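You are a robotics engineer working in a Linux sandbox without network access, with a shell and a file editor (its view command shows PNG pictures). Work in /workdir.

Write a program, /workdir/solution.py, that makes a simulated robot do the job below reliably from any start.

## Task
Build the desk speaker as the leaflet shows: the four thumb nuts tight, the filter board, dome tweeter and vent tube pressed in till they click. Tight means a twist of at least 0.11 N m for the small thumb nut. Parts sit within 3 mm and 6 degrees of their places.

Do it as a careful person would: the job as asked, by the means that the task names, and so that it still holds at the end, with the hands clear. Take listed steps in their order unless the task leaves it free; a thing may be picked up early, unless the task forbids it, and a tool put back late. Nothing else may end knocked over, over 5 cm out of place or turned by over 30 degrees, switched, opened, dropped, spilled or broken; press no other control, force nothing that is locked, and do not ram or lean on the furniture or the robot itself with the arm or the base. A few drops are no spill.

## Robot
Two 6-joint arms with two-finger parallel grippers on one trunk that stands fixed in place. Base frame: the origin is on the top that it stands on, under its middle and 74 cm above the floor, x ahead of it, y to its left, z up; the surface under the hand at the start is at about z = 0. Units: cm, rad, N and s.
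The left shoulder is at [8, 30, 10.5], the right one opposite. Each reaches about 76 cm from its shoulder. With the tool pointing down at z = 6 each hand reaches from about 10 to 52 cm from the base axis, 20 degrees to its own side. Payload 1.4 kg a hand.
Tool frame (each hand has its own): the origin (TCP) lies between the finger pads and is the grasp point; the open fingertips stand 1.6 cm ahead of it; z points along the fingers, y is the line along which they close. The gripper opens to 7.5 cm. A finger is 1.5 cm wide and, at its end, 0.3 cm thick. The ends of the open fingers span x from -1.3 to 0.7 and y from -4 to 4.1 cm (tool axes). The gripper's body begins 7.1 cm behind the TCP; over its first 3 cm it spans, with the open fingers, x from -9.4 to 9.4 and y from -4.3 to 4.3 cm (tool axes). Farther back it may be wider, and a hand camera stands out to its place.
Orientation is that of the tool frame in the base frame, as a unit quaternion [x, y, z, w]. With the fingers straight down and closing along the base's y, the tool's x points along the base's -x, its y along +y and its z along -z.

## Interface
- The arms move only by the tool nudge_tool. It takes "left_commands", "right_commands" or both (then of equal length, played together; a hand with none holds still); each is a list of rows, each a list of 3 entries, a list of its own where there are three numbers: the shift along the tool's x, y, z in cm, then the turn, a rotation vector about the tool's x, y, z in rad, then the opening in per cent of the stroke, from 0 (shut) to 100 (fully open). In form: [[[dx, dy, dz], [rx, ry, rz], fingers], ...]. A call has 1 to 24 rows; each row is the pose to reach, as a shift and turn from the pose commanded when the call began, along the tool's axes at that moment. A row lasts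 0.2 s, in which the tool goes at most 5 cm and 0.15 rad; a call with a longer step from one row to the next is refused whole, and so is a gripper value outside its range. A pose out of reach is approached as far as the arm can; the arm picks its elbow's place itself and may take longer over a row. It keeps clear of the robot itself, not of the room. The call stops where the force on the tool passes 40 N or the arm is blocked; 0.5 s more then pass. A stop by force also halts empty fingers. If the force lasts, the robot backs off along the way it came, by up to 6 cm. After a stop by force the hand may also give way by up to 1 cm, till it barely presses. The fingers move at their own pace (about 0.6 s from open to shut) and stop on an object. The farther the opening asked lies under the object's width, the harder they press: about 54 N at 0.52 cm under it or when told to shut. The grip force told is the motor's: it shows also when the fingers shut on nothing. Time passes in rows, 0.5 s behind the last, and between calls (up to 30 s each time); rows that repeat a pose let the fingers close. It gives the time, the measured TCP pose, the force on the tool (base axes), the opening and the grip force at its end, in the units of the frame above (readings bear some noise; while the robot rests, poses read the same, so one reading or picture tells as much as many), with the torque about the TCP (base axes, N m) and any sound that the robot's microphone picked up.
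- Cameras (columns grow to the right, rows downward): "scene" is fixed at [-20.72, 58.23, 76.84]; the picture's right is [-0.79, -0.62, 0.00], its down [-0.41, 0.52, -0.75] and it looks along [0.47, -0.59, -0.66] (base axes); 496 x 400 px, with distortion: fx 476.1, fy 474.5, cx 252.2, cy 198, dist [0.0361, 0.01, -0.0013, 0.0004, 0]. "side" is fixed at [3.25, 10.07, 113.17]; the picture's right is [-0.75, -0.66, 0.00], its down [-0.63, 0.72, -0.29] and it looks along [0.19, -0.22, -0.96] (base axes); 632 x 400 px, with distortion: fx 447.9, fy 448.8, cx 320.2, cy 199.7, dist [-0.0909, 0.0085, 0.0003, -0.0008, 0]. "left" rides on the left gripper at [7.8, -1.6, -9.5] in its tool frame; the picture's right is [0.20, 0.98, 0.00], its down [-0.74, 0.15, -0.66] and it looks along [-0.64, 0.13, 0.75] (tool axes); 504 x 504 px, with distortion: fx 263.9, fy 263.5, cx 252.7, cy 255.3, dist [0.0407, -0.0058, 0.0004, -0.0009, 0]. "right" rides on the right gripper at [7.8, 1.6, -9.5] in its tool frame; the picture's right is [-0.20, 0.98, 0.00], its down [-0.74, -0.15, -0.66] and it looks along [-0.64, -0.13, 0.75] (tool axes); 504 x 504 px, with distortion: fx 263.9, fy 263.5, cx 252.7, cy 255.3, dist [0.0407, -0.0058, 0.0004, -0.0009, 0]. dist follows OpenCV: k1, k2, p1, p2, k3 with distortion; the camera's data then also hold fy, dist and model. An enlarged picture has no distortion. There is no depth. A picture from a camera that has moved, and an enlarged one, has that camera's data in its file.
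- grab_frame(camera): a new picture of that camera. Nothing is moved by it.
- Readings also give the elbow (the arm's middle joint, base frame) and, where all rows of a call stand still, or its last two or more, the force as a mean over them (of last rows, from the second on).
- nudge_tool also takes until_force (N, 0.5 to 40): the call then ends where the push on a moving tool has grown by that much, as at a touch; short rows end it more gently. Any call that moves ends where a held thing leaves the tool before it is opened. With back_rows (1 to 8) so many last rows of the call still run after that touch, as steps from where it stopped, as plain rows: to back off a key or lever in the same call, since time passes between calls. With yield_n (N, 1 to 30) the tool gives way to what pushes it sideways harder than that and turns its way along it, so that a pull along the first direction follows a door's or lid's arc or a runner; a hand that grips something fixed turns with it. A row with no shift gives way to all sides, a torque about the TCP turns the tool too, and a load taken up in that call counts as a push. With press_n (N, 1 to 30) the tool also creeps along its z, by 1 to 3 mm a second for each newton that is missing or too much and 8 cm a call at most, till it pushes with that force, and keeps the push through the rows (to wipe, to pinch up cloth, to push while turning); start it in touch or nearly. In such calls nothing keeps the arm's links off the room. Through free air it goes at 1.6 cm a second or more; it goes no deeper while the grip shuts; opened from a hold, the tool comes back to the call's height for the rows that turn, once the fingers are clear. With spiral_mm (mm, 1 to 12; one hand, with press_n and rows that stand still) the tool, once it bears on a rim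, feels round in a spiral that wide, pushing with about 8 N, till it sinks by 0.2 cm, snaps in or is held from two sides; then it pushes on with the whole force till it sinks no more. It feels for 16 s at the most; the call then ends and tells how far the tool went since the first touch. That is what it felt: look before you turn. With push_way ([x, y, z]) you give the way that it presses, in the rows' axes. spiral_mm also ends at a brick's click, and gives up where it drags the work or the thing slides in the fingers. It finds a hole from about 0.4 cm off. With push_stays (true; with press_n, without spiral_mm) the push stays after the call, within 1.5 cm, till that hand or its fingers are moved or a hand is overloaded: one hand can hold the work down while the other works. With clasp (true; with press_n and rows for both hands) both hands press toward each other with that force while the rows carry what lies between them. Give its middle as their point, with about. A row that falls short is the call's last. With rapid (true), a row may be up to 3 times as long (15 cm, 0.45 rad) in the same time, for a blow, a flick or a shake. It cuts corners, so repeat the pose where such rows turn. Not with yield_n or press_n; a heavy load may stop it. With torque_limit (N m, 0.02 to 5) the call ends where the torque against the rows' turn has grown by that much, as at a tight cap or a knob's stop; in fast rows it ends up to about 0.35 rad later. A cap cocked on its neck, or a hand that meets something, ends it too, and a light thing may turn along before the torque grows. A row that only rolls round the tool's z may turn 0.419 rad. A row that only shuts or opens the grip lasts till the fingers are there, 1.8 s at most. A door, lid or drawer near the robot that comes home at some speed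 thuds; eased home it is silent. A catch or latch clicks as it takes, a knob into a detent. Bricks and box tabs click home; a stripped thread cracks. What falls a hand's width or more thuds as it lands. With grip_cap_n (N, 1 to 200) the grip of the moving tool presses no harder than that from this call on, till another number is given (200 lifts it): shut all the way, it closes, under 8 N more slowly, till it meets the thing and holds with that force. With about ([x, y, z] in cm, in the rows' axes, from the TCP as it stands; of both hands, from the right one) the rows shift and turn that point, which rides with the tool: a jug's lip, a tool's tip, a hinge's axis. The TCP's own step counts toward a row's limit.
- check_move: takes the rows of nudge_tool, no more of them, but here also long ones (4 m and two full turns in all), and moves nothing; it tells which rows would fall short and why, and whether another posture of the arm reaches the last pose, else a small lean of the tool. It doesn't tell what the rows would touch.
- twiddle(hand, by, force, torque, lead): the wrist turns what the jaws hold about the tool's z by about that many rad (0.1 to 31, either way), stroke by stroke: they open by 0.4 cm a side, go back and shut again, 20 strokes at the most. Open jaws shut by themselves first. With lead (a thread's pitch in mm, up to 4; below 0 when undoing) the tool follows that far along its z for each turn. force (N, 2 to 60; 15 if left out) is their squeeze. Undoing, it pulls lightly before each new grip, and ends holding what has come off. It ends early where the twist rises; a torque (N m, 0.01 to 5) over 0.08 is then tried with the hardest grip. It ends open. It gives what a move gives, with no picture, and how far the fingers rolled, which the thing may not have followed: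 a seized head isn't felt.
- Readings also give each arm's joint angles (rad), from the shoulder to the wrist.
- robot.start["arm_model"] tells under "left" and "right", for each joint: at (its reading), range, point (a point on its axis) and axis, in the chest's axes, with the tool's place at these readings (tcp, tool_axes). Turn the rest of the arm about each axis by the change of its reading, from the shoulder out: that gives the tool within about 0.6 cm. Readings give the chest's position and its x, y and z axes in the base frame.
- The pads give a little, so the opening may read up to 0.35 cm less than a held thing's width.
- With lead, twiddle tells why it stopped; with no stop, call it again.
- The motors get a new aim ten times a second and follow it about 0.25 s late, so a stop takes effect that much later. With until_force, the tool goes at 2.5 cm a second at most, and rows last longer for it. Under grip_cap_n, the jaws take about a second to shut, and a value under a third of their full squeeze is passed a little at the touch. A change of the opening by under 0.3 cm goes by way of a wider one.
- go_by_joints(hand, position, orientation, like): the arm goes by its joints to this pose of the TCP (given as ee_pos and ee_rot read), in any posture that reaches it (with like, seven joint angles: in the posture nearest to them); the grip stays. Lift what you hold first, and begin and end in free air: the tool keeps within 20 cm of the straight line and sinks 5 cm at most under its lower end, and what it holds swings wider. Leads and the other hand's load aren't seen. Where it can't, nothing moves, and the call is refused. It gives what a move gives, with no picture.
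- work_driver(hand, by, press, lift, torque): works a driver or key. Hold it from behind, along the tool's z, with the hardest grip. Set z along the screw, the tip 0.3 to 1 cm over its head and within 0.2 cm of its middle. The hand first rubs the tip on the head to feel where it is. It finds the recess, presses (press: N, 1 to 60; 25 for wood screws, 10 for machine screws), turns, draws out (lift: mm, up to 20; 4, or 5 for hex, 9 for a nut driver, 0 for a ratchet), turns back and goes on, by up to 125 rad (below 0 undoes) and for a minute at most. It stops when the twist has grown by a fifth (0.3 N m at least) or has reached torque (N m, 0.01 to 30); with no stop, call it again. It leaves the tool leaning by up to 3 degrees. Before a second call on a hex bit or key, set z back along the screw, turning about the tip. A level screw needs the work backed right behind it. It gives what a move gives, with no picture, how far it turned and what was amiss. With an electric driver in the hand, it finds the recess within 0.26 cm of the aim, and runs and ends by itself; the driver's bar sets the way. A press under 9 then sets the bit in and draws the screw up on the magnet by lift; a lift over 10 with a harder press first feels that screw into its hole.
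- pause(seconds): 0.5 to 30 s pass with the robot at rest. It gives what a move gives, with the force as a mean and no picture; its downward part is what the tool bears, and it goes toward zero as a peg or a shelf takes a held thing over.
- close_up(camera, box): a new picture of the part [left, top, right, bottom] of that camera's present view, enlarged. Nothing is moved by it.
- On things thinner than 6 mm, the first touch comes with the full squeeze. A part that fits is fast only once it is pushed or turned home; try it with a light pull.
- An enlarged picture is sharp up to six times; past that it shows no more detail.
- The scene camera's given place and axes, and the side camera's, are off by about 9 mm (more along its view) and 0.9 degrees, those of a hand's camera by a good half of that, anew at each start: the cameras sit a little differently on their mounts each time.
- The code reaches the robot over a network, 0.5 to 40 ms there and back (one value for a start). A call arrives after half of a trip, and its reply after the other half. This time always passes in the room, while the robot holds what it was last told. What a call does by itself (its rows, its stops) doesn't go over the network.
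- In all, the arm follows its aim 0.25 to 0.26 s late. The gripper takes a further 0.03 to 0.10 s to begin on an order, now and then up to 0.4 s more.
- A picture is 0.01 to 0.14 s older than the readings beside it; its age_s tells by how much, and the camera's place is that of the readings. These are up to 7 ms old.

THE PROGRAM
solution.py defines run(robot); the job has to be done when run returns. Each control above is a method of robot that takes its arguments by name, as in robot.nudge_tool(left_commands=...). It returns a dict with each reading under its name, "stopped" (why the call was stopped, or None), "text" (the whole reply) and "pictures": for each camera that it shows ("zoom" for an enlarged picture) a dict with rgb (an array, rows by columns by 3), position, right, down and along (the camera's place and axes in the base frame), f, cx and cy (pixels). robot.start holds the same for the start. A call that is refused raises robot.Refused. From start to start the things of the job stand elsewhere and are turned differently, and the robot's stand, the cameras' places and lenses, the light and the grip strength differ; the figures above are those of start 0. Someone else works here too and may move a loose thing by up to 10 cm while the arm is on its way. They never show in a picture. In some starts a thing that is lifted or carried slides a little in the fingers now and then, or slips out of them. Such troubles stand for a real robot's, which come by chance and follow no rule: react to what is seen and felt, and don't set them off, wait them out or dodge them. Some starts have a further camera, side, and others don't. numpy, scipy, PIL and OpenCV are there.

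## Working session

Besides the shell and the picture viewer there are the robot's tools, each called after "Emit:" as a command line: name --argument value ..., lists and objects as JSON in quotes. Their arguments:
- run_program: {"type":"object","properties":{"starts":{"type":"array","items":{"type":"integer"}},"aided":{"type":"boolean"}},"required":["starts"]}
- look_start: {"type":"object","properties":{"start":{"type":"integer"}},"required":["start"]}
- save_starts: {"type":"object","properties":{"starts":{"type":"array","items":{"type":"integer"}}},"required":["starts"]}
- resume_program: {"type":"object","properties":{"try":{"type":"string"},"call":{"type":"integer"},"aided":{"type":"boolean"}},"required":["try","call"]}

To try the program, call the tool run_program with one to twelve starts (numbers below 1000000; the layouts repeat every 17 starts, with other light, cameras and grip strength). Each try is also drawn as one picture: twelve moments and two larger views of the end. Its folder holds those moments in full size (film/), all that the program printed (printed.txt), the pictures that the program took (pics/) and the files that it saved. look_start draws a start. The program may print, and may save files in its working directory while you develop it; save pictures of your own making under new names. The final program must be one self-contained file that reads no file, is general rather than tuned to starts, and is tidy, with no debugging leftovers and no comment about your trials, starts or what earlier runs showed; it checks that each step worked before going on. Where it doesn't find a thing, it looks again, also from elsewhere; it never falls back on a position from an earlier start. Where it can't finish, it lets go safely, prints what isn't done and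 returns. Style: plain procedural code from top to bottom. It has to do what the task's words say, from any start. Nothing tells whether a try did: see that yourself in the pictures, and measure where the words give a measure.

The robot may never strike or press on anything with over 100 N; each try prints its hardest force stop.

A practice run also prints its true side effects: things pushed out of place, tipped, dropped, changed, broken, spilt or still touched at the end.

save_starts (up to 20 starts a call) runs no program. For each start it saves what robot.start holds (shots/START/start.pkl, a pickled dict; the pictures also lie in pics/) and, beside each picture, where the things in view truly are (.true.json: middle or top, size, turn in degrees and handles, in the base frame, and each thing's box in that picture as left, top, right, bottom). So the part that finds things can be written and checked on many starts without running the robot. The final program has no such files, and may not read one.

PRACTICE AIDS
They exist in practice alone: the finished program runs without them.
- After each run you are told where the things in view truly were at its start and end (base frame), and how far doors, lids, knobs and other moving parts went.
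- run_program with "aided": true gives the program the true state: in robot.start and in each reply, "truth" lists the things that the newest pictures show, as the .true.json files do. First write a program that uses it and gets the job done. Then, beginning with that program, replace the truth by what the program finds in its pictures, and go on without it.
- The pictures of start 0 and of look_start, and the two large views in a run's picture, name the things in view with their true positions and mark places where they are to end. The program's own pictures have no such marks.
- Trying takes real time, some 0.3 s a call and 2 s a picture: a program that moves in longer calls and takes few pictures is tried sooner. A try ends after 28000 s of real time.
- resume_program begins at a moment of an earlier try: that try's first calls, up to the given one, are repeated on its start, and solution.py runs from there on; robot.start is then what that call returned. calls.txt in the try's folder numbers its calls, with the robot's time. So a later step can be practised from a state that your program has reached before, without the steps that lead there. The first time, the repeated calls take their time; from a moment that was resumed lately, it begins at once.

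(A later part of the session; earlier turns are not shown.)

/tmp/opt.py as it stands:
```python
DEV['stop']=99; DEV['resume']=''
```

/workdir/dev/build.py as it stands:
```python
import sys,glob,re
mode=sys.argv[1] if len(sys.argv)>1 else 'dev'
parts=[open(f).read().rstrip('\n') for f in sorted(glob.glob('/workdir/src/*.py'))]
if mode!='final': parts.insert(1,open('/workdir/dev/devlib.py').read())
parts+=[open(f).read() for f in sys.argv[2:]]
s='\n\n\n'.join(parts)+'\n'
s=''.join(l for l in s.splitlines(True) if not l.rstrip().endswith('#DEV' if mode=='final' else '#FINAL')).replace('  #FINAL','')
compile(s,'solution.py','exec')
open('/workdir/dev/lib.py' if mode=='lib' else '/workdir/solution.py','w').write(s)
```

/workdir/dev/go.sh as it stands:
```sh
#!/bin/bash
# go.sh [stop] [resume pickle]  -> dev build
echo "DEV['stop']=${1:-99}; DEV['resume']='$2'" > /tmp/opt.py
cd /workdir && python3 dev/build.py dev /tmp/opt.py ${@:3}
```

```bash
cd /workdir; cat dev/devlib.py; cat src/9job.py
```

```text
import builtins, time, pickle, os, gzip
np.set_printoptions(precision=2, suppress=True, linewidth=200)
DEV = dict(file=None, calls=[], n=0, pics=0, truth={}, save=True, t0=time.time(), cpu0=time.process_time(), max_calls=1400, max_pics=560, max_cpu=900, max_wall=3600)
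class Budget(BaseException): pass
SHORT={'desk speaker cabinet':'cabinet','damping ring':'ring','window brace':'brace','walnut dowel':'dowel','front baffle':'baffle','bass driver':'driver','filter board':'board','small thumb nut':'nut','dome tweeter':'tweeter','bass vent tube':'tube'}
def note(*a):
    if DEV['file'] is None: DEV['file'] = open('log.txt', 'w')
    builtins.print(f"[{DEV['n']}]", *a, file=DEV['file'], flush=True)
def truth_error(thing):
    L = [t for t in DEV['truth'] or [] if SHORT.get(t['name']) == thing['kind'] and 'centre' in t]
    if not L: return ''
    T = where(thing); c = apply(T, thing['shape']['middle'])
    t = min(L, key=lambda t: np.linalg.norm(c - t['centre']))
    return f"err {c - t['centre']} tilt {t['tilt']}"
def note_found(thing):
    T = where(thing); note('FOUND', thing['kind'], T[:3, 3], f"yaw {np.degrees(np.arctan2(T[1,0],T[0,0])):.0f}", truth_error(thing))
START = int(os.getcwd().split('start')[-1]) if 'start' in os.getcwd() else -1
DEV['skip'] = {}; DEV['fits'] = []
def note_fit(view, thing, T, best, blur, cov, others):
    keep_fit(dict(n=DEV['n'], pic=view['pic'], camera=view['camera']['name'], balance=view['balance'], kind=thing['kind'], state=thing.get('state'), body=thing['shape'], T=T, cov=cov, others=others, fitted=best[1], share=best[0]))
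    d = untwist(inv(T) @ best[1])
    note('fit', view['camera']['name'], f"pic{view.get('pic')}", thing['kind'], thing.get('state', ''), f"share {best[0]:.2f} col {best[3]:.2f} blur {blur:.1f} d", d[:3], np.degrees(d[3:]).round(1))
    view.setdefault('fits', []).append((thing['shape'], best[1], scene_of(view, thing), best[0]))
    if DEV['save'] and view['focal'][0] > 280 and view['camera']['name'] in HANDS: cv2.imwrite(f"f{view['pic']:03d}.jpg", overlay(view))
def overlay(view):
    img = np.clip(view['smooth'][:, :, ::-1], 0, 255).astype(np.uint8).copy()
    for body, T, others, s in view.get('fits', []):
        for u in outline(view, body, T, others, 900)[1]: cv2.circle(img, tuple(np.round(u * 16).astype(int).tolist()), 9, (255, 0, 255) if s > .4 else (0, 0, 255), -1, cv2.LINE_AA, 4)
    return img
def note_call(name, arguments, reply):
    DEV['n'] += 1
    if DEV['n'] > DEV['max_calls'] or DEV['pics'] > DEV['max_pics'] or time.process_time() - DEV['cpu0'] > DEV['max_cpu'] or time.time() - DEV['t0'] > DEV['max_wall']: raise Budget()
    if reply.get('truth'): DEV['truth'] = reply['truth'] if isinstance(reply['truth'], list) else reply['truth']['things']
    DEV['all'].update({t['name']: t for t in DEV['truth'] or []})
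    DEV['pics'] += len(reply.get('pictures') or {})
    keep = {k: v for k, v in reply.items() if k != 'pictures'}
    keep['pictures'] = {c: {a: b for a, b in p.items() if a != 'rgb'} for c, p in (reply.get('pictures') or {}).items()}
    DEV['calls'].append((name, arguments, keep))
    if 'time' in reply:
        h = arguments.get('hand') or ('left' if 'left_commands' in arguments else 'right')
        extra = {k: v for k, v in arguments.items() if not k.endswith('commands') and k != 'hand'}
        odd = [l for l in reply['text'].split('\n') if not l.startswith(('time', 'left', 'right', 'chest', 'stopped')) or 'reach' in l]
        note(name, h, f"t={reply['time']:.1f} rows {len(arguments.get(h + '_commands', []))}", extra or '', 'at', where(W[h])[:3, 3], 'lag', (W[h]['aimed'] @ twist(np.r_[tuple(arguments[h + '_commands'][-1][:2])]))[:3, 3] - reply[h + '_ee_pos'] if name == 'nudge_tool' else '', 'F', reply[h + '_ft_force'], 'gap', reply[h + '_finger_gap'], reply[h + '_grasp_force'], (reply['stopped'] or '')[:62], *odd)
def note_end():
    pickle.dump(DEV['calls'], open('calls.pkl', 'wb')); pickle.dump(DEV['fits'], open('fits.pkl', 'wb'))
    for t in known(): note('end', t['kind'], t['state'], where(t)[:3, 3], truth_error(t))
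    note('rss', __import__('resource').getrusage(0).ru_maxrss // 1024, 'cpu', time.process_time(), 'pics', DEV['pics'], 'wall', time.time() - DEV['t0'])
DEV['stop'] = 99; DEV['resume'] = None
def checkpoint(k):
    W['step'] = k; note('CHECKPOINT step', k, 'call', DEV['n'], f"cpu {time.process_time() - DEV['cpu0']:.0f} wall {time.time() - DEV['t0']:.0f}")
    pickle.dump(({a: b for a, b in W.items() if a != 'robot'}, DEV['n'], DEV['pics'], DEV['all']), gzip.open(f'ck{k}.pkl', 'wb', 1))
def resumed(robot):
    if not DEV['resume']: return False
    w, DEV['n'], DEV['pics'], DEV['all'] = pickle.load(gzip.open(DEV['resume'], 'rb')); W.clear(); W.update(w, robot=robot)
    W.setdefault('time', 0); W.setdefault('clicked', False); W.setdefault('vacated', np.zeros(len(CELLS), bool))
    for t in W['things']: t.setdefault('failed', []); t.setdefault('astray', False); t.setdefault('lead', 1); t.setdefault('cramped', False)
    W['begun'] = True
    for t in W['things']: t['shape'] = SHAPES['empty holder' if t['kind'] == 'holder' and t['state'] != 'missing' else t['kind']]
    return True
def truth_place(thing):
    """true place of the thing in the true cabinet's frame"""
    L = [t for t in DEV['truth'] or [] if SHORT.get(t['name']) == thing['kind'] and 'centre' in t]; c = DEV['all'].get('desk speaker cabinet')
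    if not L or not c: return ''
    C = at(*c['centre'][:2], 0, np.radians(c['yaw'])); m = apply(inv(where(one('cabinet'))) @ where(thing), thing['shape']['middle'])
    t = min(L, key=lambda t: np.linalg.norm(apply(inv(C), t['centre']) - m))
    return f"TRUE in cabinet {apply(inv(C), t['centre'])} foot {t['foot_top_z']} yaw {t['yaw'] - c['yaw']:.0f} tilt {t['tilt']} cabinet {c['centre']} {c['yaw']}"
DEV['all'] = {}

def keep_fit(f):
    names = {id(b): k for k, b in SHAPES.items()}; names.update({id(b): k for k, b in enumerate(LIMBS)}); names[id(MAST)] = 'MAST'
    for h in HANDS: names[id(W[h]['shape'])] = (h, W[h]['drawn'])
    f['body'] = names.get(id(f['body']), f['kind']); f['others'] = [(names.get(id(b)), T) for b, T in f['others']]; DEV['fits'].append(f)
def body_of(k): return gripper_shape(*k) if isinstance(k, tuple) else MAST if k == 'MAST' else LIMBS[k] if isinstance(k, int) else SHAPES[k]
def go_on(k):
    note('FAILED', k, STEPS[k][0]); return STEPS[k][0] not in ('baffle', 'driver') and not W['left']['load'] and not W['right']['load']
# ---------------------------------------------------------------- the job

# The leaflet's steps: the part, what it goes on, its place there, the heights above that place from which it is
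# lowered and at which the fit begins, and the force that seats it.
STEPS = [("board", "cabinet", (6.2, 0, 1.2), 7.0, 0.38, 14), ("ring", "cabinet", (-4.6, 0, 1.2), 7.0, 2.0, 8),
         ("brace", "cabinet", (1.8, 0, 1.2), 7.0, 6.0, 8),
         *[("dowel", "cabinet", (10.3 * a, 5.8 * b, 5.4), 3.0, 1.8, 6) for a, b in CORNERS],
         ("baffle", "cabinet", (0, 0, 7.2), 2.5, 1.2, 10), ("driver", "baffle", (-4.6, 0, -2.42), 5.5, 1.4, 8),
         *[("nut", "baffle", (-4.6 + 3.32 * a, 3.32 * b, 2.1), 1.9, 0.5, 3) for a, b in CORNERS],
         ("tube", "baffle", (6.2, -3.4, -2.4), 4.6, 3.6, 14), ("tweeter", "baffle", (6.2, 2.7, -0.6), 2.8, 1.8, 14)]
CLICKING = ("board", "tube", "tweeter")
# Where the fingertips can press a part home: the height of its top, and by how much they open less than for its grip.
TOPS = {"board": (2.6, 0.9), "ring": (2.2, 1.5), "brace": (5.9, 0.9), "baffle": (1.2, 1.4), "tube": (4.5, 0.85), "tweeter": (2.7, 1.0)}
# For the nuts: the fingers' opening between strokes, the turn in rad down to the seat, and the twist in N m that has to be felt.
NUT_OPENING, THREAD, TIGHT = 3.8, 38.5, 0.2
# Where to feel for a hole, attempt by attempt: ahead of the fingers and along their closing line.
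FEELING = [(0, 0), (0, 0), (0.16, 0), (-0.16, 0), (0.08, 0.14), (-0.08, -0.14), (0.08, -0.14), (-0.08, 0.14)]
# Parts without a chamfer can be tipped in, a corner first: that corner, the lean toward it and how far it starts inside.
TIPPING = {"board": ((2, 2.8), (0.07, 0.05), 0.3), "brace": ((0.45, 5.75), (0.17, 0.035), 0.3),
           "tube": ((1.06, 1.06), (0.1, 0.1), 0.22), "tweeter": ((1.2, 1.2), (0.1, 0.1), 0.22)}


def look_at_work(view, shifts=(0,)):
    """Fits the speaker in a picture, if need be where it has been moved to. Tells whether it was seen."""
    seen = sight(view, work(), 0.4, shifts)
    for thing in known("fitted") + [one("cabinet")]:
        if thing is not work() and thing["kind"] in LANDMARKS:
            sight(view, thing)
    return seen


def other_views(hand, margin):
    """Enlarged pictures of the speaker from the other cameras that have it in view."""
    for name, camera in W["cameras"].items():
        middle = apply(inv(where(camera)) @ where(work()), work()["shape"]["middle"])
        if name != hand and middle[2] > 10 and in_view(camera, project(camera, middle), 20):
            yield snap(name, around(work(), margin))


def find_work(hand):
    """Makes sure of where the speaker stands, with the other cameras if the hand's own can't tell."""
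    return look_at_work(snap(hand), (0.1, 1, 5)) or any(look_at_work(view, (0.1, 1, 5)) for view in other_views(hand, 9))


def misfit(job):
    """Shift and turn of the part from its place."""
    return untwist(inv(job["place"]) @ relative(job["host"], job["thing"])[0])


def aim(job, height, sideways=(0, 0), turn=(0, 0, 0), pivot=(0, 0)):
    """The tool's pose with the part turned about a point of its foot, and that point so high over its place."""
    mouth = where(job["host"]) @ job["place"] @ at(*np.add(pivot, sideways), height)
    return tool_for(job["hand"], mouth @ twist((0, 0, 0, *turn)) @ inv(at(*pivot, 0)))


def inspect(job, thorough):
    """Looks at the part in the fingers and at where it is to go. False if the part is gone."""
    view = snap(job["hand"], around(job["thing"], 1.5))
    seen = look_at_work(view)
    if not check_load(job["hand"], view):
        return False
    for view in other_views(job["hand"], 2.5) if thorough and not seen else ():
        if look_at_work(view, (0.1, 1)):
            loosen(dict(slot=W[job["hand"]]["states"][SLACK]), 3 * SLACK_SPREAD)
            sight(view, job["thing"])
    return True


def drop_in(job, off):
    """Lowers the part straight onto its hole."""
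    hand, entry = job["hand"], job["entry"]
    settle(hand, aim(job, entry + 0.3, off), relative(W[hand], job["thing"])[0][:3, 3], 0.07)
    shift(hand, aim(job, entry - 0.8, off), 0.25)


def tip_in(job):
    """Dips a corner of the part into its hole, slides it against the far side and rights the part there."""
    hand, entry, (corner, lean, inset) = job["hand"], job["entry"], TIPPING[job["thing"]["kind"]]
    points, bodies, ways = hand_points(hand, W[hand]["gap"]), obstacles(hand), []
    for side in np.array(CORNERS):
        turn, pivot = np.array([-side[1] * lean[1], side[0] * lean[0], 0]), side * corner
        script = [(0.4, -inset, 1), (-0.8, -inset, 1), (-0.8, 0.7, 1), (-0.95, 0.5, -0.1), (-1.1, 0, 0)]
        tools = [aim(job, entry + height, side * push, turn * share, pivot) for height, push, share in script]
        qs = [readings_for(hand, T) for T in tools]
        room = min(10 * min(joint_room(q) for q in qs), clearance(hand, qs[:1], points, bodies, tools[:1])[0], 0.5)
        ways.append((room + W["rng"].uniform(0, 0.15), tools))
    tools = max(ways, key=lambda way: way[0])[1]
    land(hand, tools[0])
    poses = [as_read(hand, T) for T in tools]
    nudge(hand, [T for a, b, count in zip(poses, poses[1:], (5, 7, 9, 3)) for T in between(a, b, count)])


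def enter(job, attempt):
    """Starts the part in its hole. False if it stays on the rim or is gone."""
    hand, entry = job["hand"], job["entry"]
    land(hand, aim(job, entry + 0.6))
    if attempt in (2, 5):
        find_work(hand)
    if not inspect(job, attempt > 0):
        return False
    if job["thing"]["kind"] in TIPPING and attempt % 3:
        tip_in(job)
    else:
        x, y = (inv(where(job["host"]) @ job["place"]) @ where(W[hand]))[:2, 1]
        drop_in(job, np.array([[-y, x], [x, y]]) @ FEELING[attempt])
    off = misfit(job)
    note("ENTER", job["thing"]["kind"], attempt, off[:3] - (0, 0, entry), np.degrees(off[3:]))  #DEV
    depth = 0.5 if job["thing"]["kind"] == "brace" else min(0.3, 0.55 * entry)
    return off[2] < entry - depth and np.linalg.norm(off[:2]) < 0.3


def bear_down(hand, T, force):
    """Pushes down past a pose until the tool bears with that force, and eases off short of pulling."""
    left = shift(hand, at(0, 0, -0.3 - force / 7) @ T, 0.5, until_force=force)[hand + "_ft_force"][2]
    if left > 7:
        nudge(hand, between(W[hand]["aimed"], at(0, 0, (left - 4) / 9) @ W[hand]["aimed"], 3))


def press_on(job, force):
    """Presses on the part's top with the fingertips. Returns how high over its place they stopped."""
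    hand, thing, way = job["hand"], job["thing"], job["thing"]["way"]
    top, inset = TOPS[thing["kind"]]
    T = where(job["host"]) @ job["place"] @ at(0, 0, top - way["way"][0][2]) @ way["grip"]
    set_fingers(hand, max(0.1, way["width"] - inset))
    settle(hand, at(0, 0, max(0, misfit(job)[2]) + 0.6) @ T, (0, 0, 1.6), 0.12, 2)
    bear_down(hand, T, force)
    *aside, height = apply(where(W[hand]), (0, 0, 1.6)) - apply(T, (0, 0, 1.6))
    note("PRESS", thing["kind"], force, height, W["clicked"])  #DEV
    shift(hand, at(0, 0, 1.2) @ T, 0.6)
    set_fingers(hand, way["opening"] - 0.4)
    rise(hand, max(0, job["high"] - top + way["way"][0][2] - 1.2))
    return height if np.linalg.norm(aside) < 0.6 else -1.0


def feel_for(job):
    """Shuts the fingers where the part should stand. Tells whether they met it."""
    hand, way = job["hand"], job["thing"]["way"]
    settle(hand, where(job["host"]) @ job["place"] @ at(0, 0, 0.25) @ way["grip"], (0, 0, 1.2), 0.12, 2)
    gap = set_fingers(hand, 0)[hand + "_finger_gap"]
    note("FEEL", gap)  #DEV
    set_fingers(hand, way["opening"] - 0.4)
    rise(hand, job["high"])
    return abs(gap - way["width"]) < 0.45


def find_placed(job, height, dropped):
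    """Looks for the part about so high over its place, and round about if it isn't there or has fallen."""
    thing, host = job["thing"], job["host"]
    put(thing, host, job["place"] @ at(0, 0, height), [0.03, 0.03, 0.3, 0.01, 0.01, 0.01])
    view = snap(job["hand"], around(thing, 2.5))
    look_at_work(view)
    seen = sight(view, thing)
    if seen is False or dropped and not seen:
        put(thing, host, job["place"] @ at(0, 0, job["entry"] / 2), [0.7, 0.7, 0.2 + job["entry"] / 2, 0.1, 0.1, 0.15])
        seen = sight(view, thing, 0.5) or seen
        if not seen:
            put(thing, host, job["place"], [0.03, 0.03, 0.3, 0.01, 0.01, 0.01])
    if thing["kind"] == "dowel" and (seen is False or dropped and not seen):
        return feel_for(job)
    fallen = dropped and not seen and thing["kind"] in LANDMARKS
    if fallen and any(sight(view, thing, 0.5, (4,)) for view in other_views(job["hand"], 7)):
        return True
    if seen is None and (dropped or thing["kind"] in LANDMARKS):
        seen = any(sight(view, thing, 0.5 if fallen else 0.4) for view in other_views(job["hand"], 2.5)) or None
    return seen


def seat(job, height, dropped):
    """Checks a part that is over its place and out of the fingers, and presses it home if need be. Tells whether it is home."""
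    thing, kind = job["thing"], job["thing"]["kind"]
    thing["state"] = "loose"
    for presses in range(4):
        seen, off = find_placed(job, max(height, 0), dropped and not presses), misfit(job)
        note("PLACED", kind, seen, off[:3], np.degrees(off[3:]), W["clicked"], truth_place(thing))  #DEV
        clicked = W["clicked"] and kind in CLICKING
        if not clicked and (seen is False or not seen and (height < -0.8 or dropped and kind not in ("ring", *CLICKING))):
            lose(thing)
            break
        if not clicked and (np.linalg.norm(off[:2]) > 0.3 or off[2] > job["entry"] + 0.3):
            break
        if kind in CLICKING:
            home = (presses or off[2] < 0.07) if clicked else presses > 1 and seen and off[2] < 0.05
        else:
            home = off[2] < 0.5 if presses or kind not in TOPS else seen and off[2] < 0.15
        if home:
            put(thing, job["host"], job["place"], [0.03, 0.03, 0.05, 0.003, 0.003, 0.01])
            thing["state"] = "fitted"
        if home or presses == 3 or kind not in TOPS:
            break
        height = press_on(job, job["force"] + 4 + 7 * presses)
    return thing["state"] == "fitted"


def insert(hand, step, place):
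    """Brings the load over its place and seats it. False if it isn't there in the end."""
    _, host, _, high, entry, force = step
    job = dict(hand=hand, thing=W[hand]["load"], host=one(host), place=place, high=high, entry=entry, force=force)
    W["clicked"] = False
    for _ in range(3):
        above = aim(job, high)
        if not travel(hand, readings_for(hand, above)):
            if has_slipped(hand) and np.linalg.norm((where(job["thing"]) - where(job["host"]) @ place)[:2, 3]) < 2:
                break
            return False
        find_work(hand)
        if not check_load(hand) or np.linalg.norm(aim(job, high)[:3, 3] - above[:3, 3]) < 1:
            break
    if high - entry > 2 and W[hand]["load"] and not has_slipped(hand):
        land(hand, aim(job, high))
    for attempt in range(len(FEELING)):
        if W[hand]["load"] and not has_slipped(hand) and enter(job, attempt):
            bear_down(hand, aim(job, 0), force)
            if misfit(job)[2] > 0.9 and inspect(job, False):
                bear_down(hand, aim(job, 0), 1.5 * force)
            if W[hand]["load"] and not has_slipped(hand):
                height = misfit(job)[2]
                note("PUSH", step[0], misfit(job)[:3], np.degrees(misfit(job)[3:]))  #DEV
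                if height < max(1.0, 0.4 * entry) or W["clicked"] or attempt > 5:
                    let_go(hand, high)
                    return seat(job, height / 2, False)
                note("JAM", step[0])  #DEV
                job["thing"].update(slid=True, share=1)
        if has_slipped(hand):
            check_load(hand)
        if not W[hand]["load"]:
            rise(hand, max(0, high - entry))
            take_up_sag(hand)
            set_fingers(hand, job["thing"]["way"]["opening"])
            return seat(job, 0, True)
        shift(hand, aim(job, entry + 0.6, misfit(job)[:2]), 0.6)
    shift(hand, aim(job, high))
    return False


def nut_tool(turning, angle, height=0.0):
    """The tool's pose with its fingertips round a nut, just over the driver's rim, turned clockwise by an angle."""
    return where(one("baffle")) @ turning["seat"] @ at(0, 0, height, -angle) @ grip_pose((0, 0, 0.6, 0), turning["tilt"], 0)


def widest_swing(nut, seat):
    """The hand and tilt that can turn a nut farthest in one stroke, with the angles at which that begins and ends."""
    angles, offers = np.arange(96) * np.pi / 24, []
    for hand in HANDS:
        points, bodies = hand_points(hand, NUT_OPENING), obstacles(hand, nut, arms=False)
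        for tilt in TILTS[np.abs(TILTS) < 0.6]:
            turning = dict(hand=hand, tilt=tilt, seat=seat, nut=nut)
            tools = np.array([nut_tool(turning, angle) for angle in angles[:48]])
            qs = np.array([rough_readings(hand, T) for T in tools])
            good = np.array([joint_room(q) > 0.06 for q in qs])
            if good.any():
                good[good] = clearance(hand, qs[good], points, bodies, tools[good]) > 0
            for arc in np.split(angles, np.nonzero(~np.tile(good, 2))[0]):
                arc = arc[1:]
                entries = [a for a in arc if joint_room(rough_readings(hand, nut_tool(turning, a, 2.4))) > 0.04]
                if len(arc) > 4 and entries:
                    merit = len(arc) - 12 * abs(tilt) + (hand == W["working"]) - 8 * nut["failed"].count((hand, (None, tilt, 0)))
                    offers.append((merit, dict(turning, first=arc[0], last=arc[-1], angle=entries[len(entries) // 2])))
    return max(offers, key=lambda offer: offer[0])[1] if offers else None


def stroke(turning, first, last, grip):
    """Goes back with open fingers, grips the nut and turns it, pressing lightly. Returns the twist then felt, or None."""
    hand = turning["hand"]
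    back, forth = (np.linspace(a, b, 2 + int(abs(b - a) / 0.42)) for a, b in ((turning["angle"], first), (first, last)))
    poses = [as_read(hand, nut_tool(turning, a)) for a in [*back, first]] + [as_read(hand, nut_tool(turning, a, -0.15)) for a in forth[1:]]
    reply = nudge(hand, [W[hand]["aimed"]] + poses[1:], [NUT_OPENING] * len(back) + [0] * len(forth), rapid=True, grip_cap_n=grip)
    turning["angle"] = last
    note("STROKE", f"{last - first:.2f}", grip, reply[hand + "_moment"], apply(inv(nut_tool(turning, last)) @ where(W[hand]), (0, 0, 1.6)))  #DEV
    return reply[hand + "_moment"][2] if reply["whole"] and W[hand]["gap"] > 1.4 else None


def run_down(turning):
    """Spins a nut down with a light grip, then tightens it with a firm one; the fingers slip before the thread is harmed."""
    nut, first, last, firm = turning["nut"], turning["first"], turning["last"], 0
    for _ in range(90):
        if nut["to go"] > 0:
            felt = stroke(turning, first, min(last, first + nut["to go"] + 0.5), 22)
            nut["to go"] -= last - first
        else:
            felt = stroke(turning, (first + last) / 2 - 0.3, (first + last) / 2 + 0.3, min(54, 42 + 4 * firm))
            firm += 1
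            nut["tight"] = nut["tight"] + 1 if felt and felt > TIGHT else nut["tight"]
            nut["to go"] = 4 if firm % 3 == 0 and not nut["tight"] else 0
        if felt is None or nut["tight"] >= 2 or firm > 13:
            break


def tighten(nut, seat):
    """Screws down a nut that rests on its stud. True when it lies on the driver's rim and has been felt to be tight."""
    nut.update({"to go": THREAD, "tight": 0, "failed": []})
    for _ in range(4):
        turning = widest_swing(nut, seat)
        if turning is None:
            return False
        hand = turning["hand"]
        note("SWING", hand, turning["tilt"], turning["last"] - turning["first"])  #DEV
        nut["failed"].append((hand, (None, turning["tilt"], 0)))
        use(hand)
        W[hand]["opening"] = NUT_OPENING
        if not travel(hand, readings_for(hand, nut_tool(turning, turning["angle"], 2.4))):
            continue
        find_work(hand)
        if look(hand, nut, 1.5) is False:
            lose(nut)
            return False
        for height in (1.6, 0.1):
            land(hand, nut_tool(turning, turning["angle"], height))
            view = snap(hand, around(nut, 1.5))
            look_at_work(view)
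            sight(view, nut)
        run_down(turning)
        set_fingers(hand, NUT_OPENING, grip_cap_n=200)
        rise(hand, 2.4)
        put(nut, one("baffle"), seat, [0.03, 0.03, 0.3, 0.005, 0.005, 0.01])
        view = snap(hand, around(nut, 2.0))
        look_at_work(view)
        sight(view, nut)
        raised = (inv(seat) @ relative(one("baffle"), nut)[0])[2, 3]
        note("TIGHTENED", nut["tight"], raised, truth_place(nut))  #DEV
        if nut["tight"] >= 2 and raised < 0.3:
            return True
        nut.update({"to go": max(nut["to go"], THREAD * raised / 0.5), "tight": 0})
    return False


def find_another(kind):
    """Looks for one more part of a kind, since what was taken for one may be something else."""
    if kind in LANDMARKS or kind == "brace":
        return False
    if not any(thing["kind"] == kind for thing in known("missing")):
        W["things"].append(unfound(kind))
    spare = next(thing for thing in known("missing") if thing["kind"] == kind)
    spare["astray"], W["unseen"] = True, np.maximum(W["unseen"], 0.5)
    return survey(lambda: spare["state"] != "missing", 16)


def next_move(step, cramped):
    """The handiest part for a step that can be moved toward its place, and the way to do it; None if there is none."""
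    goal = where(one(step[1])) @ at(*step[2])
    for thing in sorted(loose(step[0]), key=lambda thing: np.linalg.norm(where(thing)[:3, 3] - goal[:3, 3]) + 15 * len(thing["failed"])):
        thing["cramped"] = cramped
        if thing["on"] is None:
            thing["T"] = at(0, 0, max(0, -apply(where(thing), thing["shape"]["points"])[:, 2].min())) @ thing["T"]
        way = plan(thing, goal, step[3])
        if step[0] == "dowel" and is_lying(thing) and not (way and way["final"]):
            T = where(thing) @ pose(ry(np.pi) @ rz(np.pi), (0, 0, 3))
            put(thing, None, T, resting(T, 0.3, 0.1))
            way = plan(thing, goal, step[3])
        note("PLAN", step[0], way and (way["hand"], GRIPS[step[0]].index(way["way"][0]), round(np.degrees(way["way"][1])), way["way"][2], way["final"], round(float(way["cost"]), 2)), cramped * "cramped")  #DEV
        if way:
            return thing, way
    return None


def do_step(step):
    """Fetches a part and fits it, beginning anew where that fails."""
    kind, host, stuck, studied = step[0], one(step[1]), 0, {hand: [] for hand in HANDS}
    overlook()
    if not known("fitted"):
        bring_near(host)
    for attempt in range(14):
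        if attempt in (6, 10):
            find_another(kind)
        if W["time"] > PATIENCE or not survey(lambda: host["state"] != "missing" and loose(kind)):
            return False
        move = next_move(step, False)
        if not move and any(drag(thing) for thing in loose(kind)):
            continue
        move = move or next_move(step, True)
        if not move:
            stuck += 1
            if stuck < 3:
                for hand in HANDS:
                    study(hand, loose(kind), studied[hand])
            elif not find_another(kind):
                return False
            continue
        thing, way = move
        hand, place = way["hand"], inv(where(host)) @ way["goal"]
        if take(thing, way) and (insert(hand, step, place) if way["final"] else set_down(hand, way["goal"])):
            if way["final"] and (kind != "nut" or tighten(thing, at(*step[2]) @ at(0, 0, -0.5))):
                return True
            if thing["state"] == "fitted":
                return False
            thing["failed"] = []
        elif W[hand]["load"] and not put_away(hand):
            return False
    return False


def press_flush(dowel):
    """Presses on a dowel with shut fingers, since it can work its way up while the baffle is pushed and twisted."""
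    proud = at(0, 0, 1.4) @ where(dowel)
    way = choose(dowel, proud, proud, 2)
    note("FLUSH", way and (way["hand"], round(np.degrees(way["way"][1]))))  #DEV
    if way is None:
        return
    hand = way["hand"]
    use(hand)
    W[hand]["opening"] = 0.1
    if not travel(hand, readings_for(hand, at(0, 0, 2) @ proud @ way["grip"])):
        return
    find_work(hand)
    T = at(0, 0, 1) @ where(dowel) @ way["grip"]
    for force in (7, 12):
        settle(hand, at(0, 0, 0.9) @ T, (0, 0, 1.6), 0.12, 2)
        bear_down(hand, T, force)
        off = apply(where(W[hand]), (0, 0, 1.6)) - apply(T, (0, 0, 1.6))
        note("FLUSHED", force, off)  #DEV
        shift(hand, at(0, 0, 1.4) @ T, 0.6)
        if off[2] < 0.15:
            break
    rise(hand, 1)


def get_ready(robot):
    """Calibrates and finds the parts. A thing moved meanwhile would pass for a fault of the arms, so then it starts over."""
    for _ in range(3):
        begin(robot)
        calibrate()
        if not W["disturbed"]:
            break
    survey(lambda: not known("missing"), 14)
    W["begun"] = True


def clear_hands():
    """Puts down whatever is still held and lifts the hands away."""
    for hand in HANDS:
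        if W[hand]["load"] and not put_away(hand):
            print("The", W[hand]["load"]["kind"], "is still in the", hand, "hand: there is no safe place for it within reach.")
    use(None)


def run(robot):
    done = 0
    try:
        if resumed(robot): done = W["step"]  #DEV
        if not DEV["resume"]: get_ready(robot)  #DEV
        get_ready(robot)  #FINAL
        while done < len(STEPS) and do_step(STEPS[done]):  #FINAL
        while done < min(len(STEPS), DEV["stop"]) and (done in DEV["skip"].get(START, ()) or checkpoint(done) or do_step(STEPS[done]) or go_on(done)):  #DEV
            done += 1
        for thing in known("fitted"):
            if thing["kind"] == "dowel" and done == len(STEPS):
                press_flush(thing)
        clear_hands()
    except (robot.Refused, np.linalg.LinAlgError) as error:
        print("Stopped:", error)
        note("FAILED", "exception", __import__("traceback").format_exc())  #DEV
        clear_hands()
    finally:  #DEV
        note_end()  #DEV
    print("The speaker is built." if done == len(STEPS) else "Not done: " + ", ".join(step[0] for step in STEPS[done:]) + ".")
```

```bash
cd /workdir; cat src/8plan.py src/7survey.py
```

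```text
# ---------------------------------------------------------------- choosing a hand and a grip

# Grips on an upright part: x, y and height of the fingertips, turn of the closing line from the part's y, width, opening.
GRIPS = {
    "cabinet": [(-2.1, 6.4 * k, 4.6, 0, 1.2, 3.0) for k in SIDES],
    "board": [(0, 0.105, 1.2, 0, 4.79, 6.0), (0, 1.1, 1.2, np.pi / 2, 2.8, 3.9), (0, -1.6, 1.2, np.pi / 2, 2.78, 3.9)],
    "ring": [(0, 0, 0.7, 0, 5.4, 6.6)],
    "brace": [(0, 0, 4.0, np.pi / 2, 0.9, 2.4)],
    "dowel": [(0, 0, 2.0, 0, 0.78, 2.4)],
    "baffle": [(1.93, 1.63, 0.1, 1.816, 5.75, 6.9), (2.0, -2.08, 0.1, 1.266, 6.15, 7.3), (6.2, -0.45, 0.1, 0, 3.3, 4.4),
               (-4.6, 5.52, 0.1, 0, 3.06, 4.4), (-4.6, -5.52, 0.1, 0, 3.06, 4.4)],
    "driver": [(0, 0, 3.9, 0, 2.24, 3.4)],
    "nut": [(0, 0, 0.45, 0, 1.77, 3.0)],
    "tube": [(0, 0, 3.85, 0, 4.0, 5.2)],
    "tweeter": [(0, 0, 2.05, 0, 5.2, 6.4)],
}
# Parts with a rim that can be pinched from farther off than any grip reaches: radius and height of the fingertips, opening.
RIMS = {"tweeter": (1.86, 2.25, 2.6), "driver": (4.5, 3.82, 2.4)}
TILTS = np.radians([0, 8, 16, 24, 32, 36, 40, 44, 48, 56, 64, 90, -8, -16, -24, -28, -32, -39])
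TURNS = 24


def grip_pose(grip, tilt, turn):
    """The tool's pose in the part's frame; it is tilted about its closing line, the camera's side down."""
    x, y, z, yaw = grip[:4]
    edge = np.clip(0.75 * tilt, -0.3, 0.55)
    z += max((0.68 - edge) * np.sin(tilt), (-0.4 - edge) * np.sin(tilt))
    ahead = min(0.5, grip[4] / 2 - 0.12) - 0.95 * np.cos(tilt) if tilt > 0.9 else 0
    return at(x, y, z, yaw + turn * 2 * np.pi / TURNS) @ pose(ry(-tilt) @ DOWN, (ahead, 0, 0)) @ at(-edge, 0, -1.6)


def grips_of(kind):
    """All ways to hold a part, as (grip, tilt, turn)."""
    turns = range(TURNS) if kind == "driver" or not SYMMETRY[kind] else (0, TURNS // 2)
    return [(grip, tilt, turn) for grip in GRIPS[kind] for tilt in TILTS for turn in turns]


def rough_readings(hand, T):
    return joint_angles(hand, T) - W["x"][W[hand]["states"][OFFSET]]


def strain(hand, tools):
    """How awkward it is for an arm to take these poses; None where it can't."""
    total = 0
    for T in tools:
        q = rough_readings(hand, T)
        if joint_room(q) < 0.035:
            return None
        rooms = np.minimum(q - LOW, HIGH - q)
        total += np.sum(0.03 / rooms) + 0.15 * abs(q[5]) + 0.3 * abs(q[4] - np.pi / 2)
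    return total / len(tools)


def backed(thing, T):
    """The tool drawn back from a grip until the fingertips are well above the thing."""
    rise = apply(where(thing), thing["shape"]["points"])[:, 2].max() + 1.5 - apply(T, (0, 0, 1.6))[2]
    return at(0, 0, 0.5 * rise) @ T @ at(0, 0, 0.5 * rise / T[2, 2])


def is_allowed(hand, T):
    """Whether the robot's own guard against meeting itself lets the tool get to a pose."""
    arm = np.linspace(BASE[hand][:2], T[:2, 3], 20)
    if np.linalg.norm(arm[-1] - arm[0]) > 16 and np.linalg.norm(arm, axis=1).min() > 11:
        return True
    row = untwist(inv(W[hand]["aimed"]) @ as_read(hand, T)).tolist()
    text = call("check_move", **{hand + "_commands": [[row[:3], row[3:], 40]]})["text"]
    note("guard", hand, T[:3, 3], T[:3, 2], text[-150:])  #DEV
    return not ("robot's body" in text and "no clear posture" in text)


def is_clear(hand, tools, opening, bodies, cramped=False):
    """Whether an arm can take these poses, with room to spare unless the place is cramped; the first is the tightest."""
    qs, points = [rough_readings(hand, T) for T in tools], hand_points(hand, opening)
    if cramped:
        points[:, 3] = np.where(points[:, 2] > -7, 0.5 * points[:, 3], -0.2)
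    return (clearance(hand, qs, points, bodies, tools, radius=4.3 if cramped else 5.0).min() > 0
            and all(joint_room(q) > 0.2 or joint_room(readings_for(hand, T)) > 0.02 for q, T in zip(qs, tools)) and is_allowed(hand, tools[0]))


def hidden(hand, tool, body, T, bodies):
    """The share of a body that a hand's camera can't see from a pose of the tool."""
    back = inv(tool @ camera_mount(hand))
    points = apply(back, edge_points(body, T, 0)[:, :3])
    return np.mean(cast([(other, back @ B) for other, B in bodies], points / points[:, 2:])[0] < points[:, 2] - 0.5)


def distaste(thing, hand, grip, tilt, turn):
    """What speaks against a grip: the ones that have failed on this thing, and that the baffle swings down from a hand leaning over it."""
    failures = [way for who, way in thing["failed"] if who == hand]
    swings = grip == GRIPS["baffle"][2] and turn == 0 and tilt > 0.3
    return 1.5 * swings + sum(0.4 + (way[0] == grip) * max(0, np.cos((way[2] - turn) * 2 * np.pi / TURNS)) ** 4 for way in failures)


def choose(thing, start, goal, height):
    """The easiest way for one hand to take a thing from a pose and lower it from a height to a goal, or None."""
    kind, offers, checked, best = thing["kind"], [], {}, None
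    there = dict(thing, on=None, T=start @ inv(twist(W["x"][thing["slot"]])))
    step = TURNS // SYMMETRY[kind] if SYMMETRY[kind] else 1
    for hand in HANDS:
        ends = {}
        for way in grips_of(kind):
            G = grip_pose(*way)
            if (start @ G)[2, 2] < -0.3:
                ends[way, 0] = [start @ G, backed(there, start @ G)]
            if (goal @ G)[2, 2] < -0.3:
                ends[way, 1] = [goal @ G, at(0, 0, height) @ goal @ G]
        costs = {key: strain(hand, tools) for key, tools in ends.items()}
        for ((grip, tilt, turn), end), cost in costs.items():
            for other in range(turn % step, TURNS, step) if end == 0 and cost is not None else ():
                keys = ((grip, tilt, turn), 0), ((grip, tilt, other), 1)
                if costs.get(keys[1]) is not None:
                    total = cost + costs[keys[1]] + 1.5 * abs(tilt) + 0.4 * GRIPS[kind].index(grip) + 0.2 * (hand != W["working"])
                    offers.append((total + distaste(thing, hand, grip, tilt, turn), hand, [(key, ends[key]) for key in keys]))
    around_it = {hand: obstacles(hand, thing, arms=False) for hand in HANDS}
    for total, hand, legs in sorted(offers, key=lambda offer: offer[0]):
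        if best and total >= best["cost"]:
            break
        for key, (low, high) in legs:
            (grip, _, _), end = key
            opening = min(grip[5], grip[4] + 0.85) if thing["cramped"] else grip[5]
            if (hand, key) not in checked:
                tools = [low @ twist(untwist(inv(low) @ high) * share) for share in (0, 0.25, 0.6, 1)]
                clear = is_clear(hand, tools, opening - 0.4 * end, around_it[hand] + [(thing["shape"], start)] * (1 - end), thing["cramped"])
                checked[hand, key] = np.inf if not clear else 0 if end else 3 * hidden(hand, high, thing["shape"], start, around_it[hand])
            total += checked[hand, key]
            if total == np.inf:
                break
        if total < (best["cost"] if best else np.inf):
            G = grip_pose(*legs[0][0][0])
            best = dict(hand=hand, grip=G, width=grip[4], opening=opening, goal=legs[1][1][0] @ inv(G), cost=total, way=legs[0][0][0])
    return best


def free_spots(thing):
    """Bare places on the mat with room for a thing, the handiest first."""
    radius = min(7.5, np.linalg.norm(thing["shape"]["points"][:, :2], axis=1).max())
    cells = CELLS[(W["space"] > radius + 1) & np.all(CELLS[:, :2] % 3 == 0, 1)]
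    room = distances(cells + (0, 0, 0.5), obstacles("left", thing, arms=False), radius + 5) - radius
    reach = np.array([np.linalg.norm(cells[:, :2] - BASE[hand][:2], axis=1) for hand in HANDS])
    own, far = (np.argmin([np.linalg.norm(where(t)[:3, 3] - BASE[hand]) for hand in HANDS]) for t in (thing, one("cabinet")))
    stretch = 3 * np.abs(reach.min(0) - 28) if thing["kind"] == "cabinet" else np.maximum(np.abs(reach[[own, far]] - 32), 6).sum(0)
    cost = stretch - 2 * room + 2 * np.maximum(18 - cells[:, 0], 0) + 2 * np.maximum(24 - reach.min(0), 0)
    return cells[room > 2][np.argsort(cost[room > 2])]


def has_room(thing, T, bodies, room=1.2):
    points = edge_points(thing["shape"], T, 0)
    return distances(points, bodies).min() > room and on_grid(W["space"], points).min() > 0


def is_lying(thing):
    return where(thing)[2, 2] < 0.5


def stops_for(thing, room):
    """Poses in which a thing can rest on the mat for a while, the handiest first."""
    yaws = np.arange(0, 2 * np.pi, np.pi / 6) if SYMMETRY[thing["kind"]] in (1, 2) or is_lying(thing) else [0]
    bodies, rest = obstacles("left", thing, arms=False), LYING[thing["kind"]] if is_lying(thing) else np.eye(4)
    return (T for T in (at(x, y, 0, yaw) @ rest for x, y, _ in free_spots(thing)[:100] for yaw in yaws) if has_room(thing, T, bodies, room))


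def is_handy(thing, way):
    """Whether a way to a thing's place is worth trying; the driver only goes onto its studs from nearly straight above."""
    return way and len(thing["failed"]) < 2 and (thing["kind"] != "driver" or abs(way["way"][1]) < 0.35)


def plan(thing, goal, height):
    """The next move toward a goal: straight there, or to a free spot from which the goal is easier to reach."""
    start, afresh = where(thing), dict(thing, failed=[])
    direct = choose(thing, start, goal, height)
    if not is_handy(thing, direct) and choose(thing, start, start, 3):
        for stop in islice(stops_for(thing, 1.2), 100 if direct else 300):
            way = choose(thing, start, stop, 3)
            onward = way and choose(afresh, stop, goal, height)
            if is_handy(afresh, onward) if direct else onward:
                return dict(way, final=False)
    return direct and dict(direct, final=True)


def rim_pinches(thing, hand, bodies):
    """Poses of the tool, nearly level and closing up and down, in which the fingertips reach round a part's rim."""
    start, (radius, z, opening) = where(thing), RIMS[thing["kind"]]
    bearing = np.arctan2(*(start[:2, 3] - BASE[hand][:2])[::-1])
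    for pitch, skew, side in product(np.radians([19, 22, 25, 28]), (0, -0.12, 0.12), SIDES):
        T = at(*start[:2, 3], 0, bearing + skew) @ pose(ry(pitch - np.pi / 2) @ rz(side * np.pi / 2) @ DOWN, (-radius, 0, z)) @ at(0, 0, -1.6)
        tools = [T, T @ at(0, 0, -4)]
        if strain(hand, tools) and is_clear(hand, tools, opening, bodies + [(thing["shape"], start)]):
            yield T


def plan_drag(thing):
    """Hand, pinch and shift with which a part that no grip reaches can be drawn to where one does, or None."""
    start, opening = where(thing), RIMS[thing["kind"]][2]
    for hand in sorted(HANDS, key=lambda hand: np.linalg.norm(start[:3, 3] - BASE[hand])):
        bodies = obstacles(hand, thing, arms=False)
        for T, length, heading in product(rim_pinches(thing, hand, bodies), (16, 12, 8), (0, 0.3, -0.3, 0.6, -0.6)):
            pull = -length * rz(np.arctan2(T[1, 2], T[0, 2]) + heading)[:, 0]
            moves = [at(*pull * share) for share in (1, 0.8, 0.55, 0.3)]
            tools = [moves[0] @ T @ at(0, 0, -4)] + [move @ T for move in moves]
            if (all(distances(edge_points(thing["shape"], move @ start, 0), bodies).min() > 1 for move in moves)
                    and on_grid(W["space"], np.array([(move @ start)[:3, 3] for move in moves[:2]])).min() > 1.5
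                    and strain(hand, tools) and is_clear(hand, tools, opening, bodies) and choose(thing, moves[0] @ start, moves[0] @ start, 3)):
                return hand, inv(start) @ T, moves[0]
    return None
# ---------------------------------------------------------------- getting to know the arms and the bench

# The seconds after which the job is given up.
PATIENCE = 1800
# Reach, height, tilt and roll of the tool when its camera scans the bench.
LOOKOUTS = [(30, 22, 0.4, 0), (24, 15, 0.05, 0), (36, 24, 0.5, 0), (46, 21, 0.55, 0), (17, 14, 0, 0)]
LOOKOUTS += [(reach, height, tilt, k * roll) for k in SIDES for reach, height, tilt, roll in
             ((30, 15, 0.08, 1.9), (40, 18, 0.25, 1.3), (32, 20, 0.3, 0.9), (46, 14, 0.3, 1.6), (50, 18, 0.5, 1.5), (58, 14, 0.7, 1.5))]


def unhidden(eye, points, bodies):
    """Which points can be seen from a place."""
    return cast([(body, at(*-eye) @ T) for body, T in bodies], points - eye)[0] > 0.98


def lookouts(hand, worth, points, done, screens):
    """Clear postures for looking, best first by the worth of the points that come into view."""
    lens, found = dict(focal=264.0, centre=252.0), []
    for turn in np.arange(-2.1, 2.11, 0.3):
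        for lookout in LOOKOUTS:
            q = posture(hand, turn, *lookout)
            if joint_room(q) > 0.03 and all(np.abs(q - other).max() > 0.35 for other in done):
                camera = true_chain(hand, q)[0][-1] @ camera_mount(hand)
                seen = apply(inv(camera), points)
                u, v = project(lens, seen).T
                shown = (seen[:, 2] > 5) & (u > 20) & (u < 484) & (v > 20) & (v < np.interp(np.abs(u - 270), (60, 110, 190), (330, 250, 310)))
                shown[shown] = unhidden(camera[:3, 3], points[shown], screens)
                gain = worth[shown] @ np.interp(264 / np.linalg.norm(seen[shown], axis=1), (2.5, 6), (0, 1))
                found.append((gain / (1 + 0.08 * np.abs(q - W[hand]["q"]).sum()), q))
    body, bodies = riding_points(hand), obstacles(hand, arms=False)
    for gain, q in sorted(found, key=lambda entry: -entry[0]):
        under = apply(chain(hand, q)[-1], body[:, :3])
        if on_grid(W["sighted"] | (np.abs(CELLS[:, 1]) < 36) & (CELLS[:, 0] < 45), under).mean() > 0.6 and clearance(hand, [q], body, bodies)[0] > 1.8:
            yield gain, q


def scan(hand, offers, done):
    """Goes to the first of these lookouts that can be reached and takes in what is seen from there."""
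    use(hand)
    for _, q in offers:
        done.append(q)
        if travel(hand, q, (1.0,)):
            note("scan", hand)  #DEV
            observe(snap(hand))
            return


def find_fingers(hand):
    """Learns how the camera sits on its mount from the fingers in its picture, trying them at several distances."""
    arm, backdrop = W[hand], [(SHAPES["backdrop"], np.eye(4))]
    for opening, depths in ((7.4, np.arange(-2, 2.1, 0.15)), (2.5, (-0.1, 0, 0.1))):
        set_fingers(hand, opening)
        view = snap(hand, apply(where(arm), [(x, y * (opening / 2 + 1.5), z) for x, z in ((0.7, 3), (0.7, -4), (-4, -3)) for y in SIDES]))
        (T, _, cov), fits = relative(view["camera"], arm), []
        for _ in range(2):
            start = refine(view, arm["shape"], search(view, arm["shape"], T, 2 * cov, backdrop), T, cov, backdrop)[0]
            tips = apply(start, (0, 0, 1.2))
            fits += [refine(view, arm["shape"], at(*tips * d / np.linalg.norm(tips)) @ start, T, cov, backdrop) for d in depths]
        fitted, information, share = max(fits, key=lambda fit: fit[2])
        note("fingers", hand, f"share {share:.2f}", untwist(inv(T) @ fitted)[:3])  #DEV
        if share > 0.3:
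            fuse(view["camera"], arm, fitted, information)


def overlook():
    """Checks the big things with the fixed cameras."""
    for name in W["cameras"]:
        if name not in HANDS:
            observe(snap(name), LANDMARKS)


def study(hand, things, done):
    """Looks at things from one more posture."""
    points = np.vstack([around(thing, 0) for thing in things] or [CELLS[::50]])
    scan(hand, list(islice(lookouts(hand, np.ones(len(points)), points, done, []), 12)), done)


def calibrate():
    """Finds the big things, and learns each arm's faults by looking at them from several postures."""
    overlook()
    for hand in HANDS:
        view = snap(hand)
        note_bench(view, unexplained(view))
    for hand in HANDS:
        travel(hand, posture(hand, 0, 28, 14, 0.05))
        land(hand, where(W[hand]))
        find_fingers(hand)
        park(hand)
    for hand in HANDS:
        done = []
        for _ in range(3):
            study(hand, [thing for thing in known("loose") if thing["kind"] in LANDMARKS], done)
    use(None)
    overlook()


def likely_places():
    """Points spread over the bench by how likely it is that a missing thing lies there, and the worth of each."""
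    reach = np.min([np.linalg.norm(CELLS - BASE[hand], axis=1) for hand in HANDS], 0)
    company = np.min([np.linalg.norm(CELLS - where(thing)[:3, 3], axis=1) for thing in known()] + [reach + 10], 0)
    near_mat = cv2.dilate(W["bare"].reshape(len(GRID_X), -1).astype(np.uint8), np.ones((7, 7))).ravel() > 0
    vacant = distances(CELLS + (0, 0, 0.5), obstacles("left", arms=False), 1.0) > 0.3
    total = np.cumsum(W["unseen"] * (reach < 85) * vacant * np.where(near_mat, 1, 0.25 * ~W["sighted"]) * (0.3 + np.exp(-company / 15)))
    return np.full(300, total[-1] / 300), CELLS[np.searchsorted(total, np.arange(0.5, 300) * total[-1] / 300)] + (0, 0, 0.5)


def best_tile(name, worth, points, done):
    """The place in a fixed camera's view that is most worth enlarging, and that worth."""
    camera = W["cameras"][name]
    seen = apply(inv(where(camera)), points)
    shown = in_view(camera, project(camera, seen), 0) & (cast(scene_of(dict(camera=camera)), seen)[0] > 0.98)
    for middle in done:
        shown &= np.abs(points - middle).max(1) > 14
    gains = (np.abs(points[:, None] - points).max(2) < 14) @ (worth * shown)
    return gains.max(), points[gains.argmax()]


def survey(wanted, looks=24):
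    """Looks where the bench has been seen least, with whichever camera shows that best, until wanted() holds."""
    done = {name: [] for name in W["cameras"]}
    for _ in range(looks):
        if wanted() or W["time"] > PATIENCE:
            break
        worth, points = likely_places()
        offers = {name: list(islice(lookouts(name, worth, points, done[name], obstacles(name, arms=False)), 5)) if name in HANDS
                  else [best_tile(name, worth, points, done[name])] for name in done}
        ease = {name: 3 if name not in HANDS else 1.3 if name == W["working"] else 1 for name in done}
        name = max(done, key=lambda name: ease[name] * offers[name][0][0] if offers[name] else 0)
        if name in HANDS:
            scan(name, offers[name], done[name])
        else:
            note("tile", name, *offers[name][0])  #DEV
            done[name].append(offers[name][0][1])
            observe(snap(name, done[name][-1] + [(13 * a, 13 * b, 0) for a, b in CORNERS]))
    return wanted()
```

```bash
cd /workdir; bash dev/go.sh 1; ls runs | tail -3
```

```text
022_start233
022_start234
022_start236
```

Emit:
run_program --starts '[230]' --aided true

```text
start 230: the program ran to its end; ended at 211 s after 115 calls; force stops 0; side effects: none; picture: runs/023_start230/film.png
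truly, at the start (base frame, cm): desk speaker cabinet middle [19.0, 20.4, 3.6], turned -128.0 degrees; damping ring middle [2.4, -16.1, 1.1], turned -146.0 degrees; window brace middle [17.3, -3.9, 3.6], turned -135.0 degrees; walnut dowel middle [15.2, -14.9, 1.5], turned -114.0 degrees; walnut dowel middle [6.5, -3.4, 1.5], turned 27.0 degrees; walnut dowel middle [29.1, -5.7, 1.5], turned -28.0 degrees; walnut dowel middle [26.6, 13.2, 1.5], turned -25.0 degrees; front baffle middle [67.1, 22.8, 2.5], turned -34.0 degrees; bass driver middle [34.9, 34.9, 3.5], turned 32.0 degrees; filter board middle [34.2, 11.1, 1.3], turned -48.0 degrees; small thumb nut middle [35.3, -7.3, 0.7], turned 30.0 degrees; small thumb nut middle [19.5, -21.7, 0.7], turned -50.0 degrees; small thumb nut middle [28.0, -15.3, 0.7], turned -78.0 degrees; small thumb nut middle [18.0, -26.0, 0.7], turned -176.0 degrees; dome tweeter middle [58.7, 39.8, 1.4], turned 147.0 degrees; bass vent tube middle [42.5, -0.1, 2.3], turned -144.0 degrees
truly, at the end (base frame, cm): desk speaker cabinet middle [19.0, 20.4, 3.6], turned -128.0 degrees; damping ring middle [2.4, -16.1, 1.1], turned -146.0 degrees; window brace middle [17.3, -3.9, 3.6], turned -135.0 degrees; walnut dowel middle [15.2, -14.9, 1.5], turned -114.0 degrees; walnut dowel middle [6.5, -3.4, 1.5], turned 27.0 degrees; walnut dowel middle [29.1, -5.7, 1.5], turned -28.0 degrees; walnut dowel middle [26.6, 13.2, 1.5], turned -25.0 degrees; front baffle middle [67.1, 22.8, 2.5], turned -34.0 degrees; bass driver middle [34.9, 34.9, 3.5], turned 32.0 degrees; filter board middle [15.1, 15.5, 2.5], turned -129.0 degrees; small thumb nut middle [35.3, -7.3, 0.7], turned 30.0 degrees; small thumb nut middle [19.5, -21.7, 0.7],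 turned -50.0 degrees; small thumb nut middle [28.0, -15.3, 0.7], turned -78.0 degrees; small thumb nut middle [18.0, -26.0, 0.7], turned -176.0 degrees; dome tweeter middle [58.7, 39.8, 1.4], turned 147.0 degrees; bass vent tube middle [42.5, -0.1, 2.3], turned -144.0 degrees
Not done: ring, brace, dowel, dowel, dowel, dowel, baffle, driver, nut, nut, nut, nut, tube, tweeter.
```

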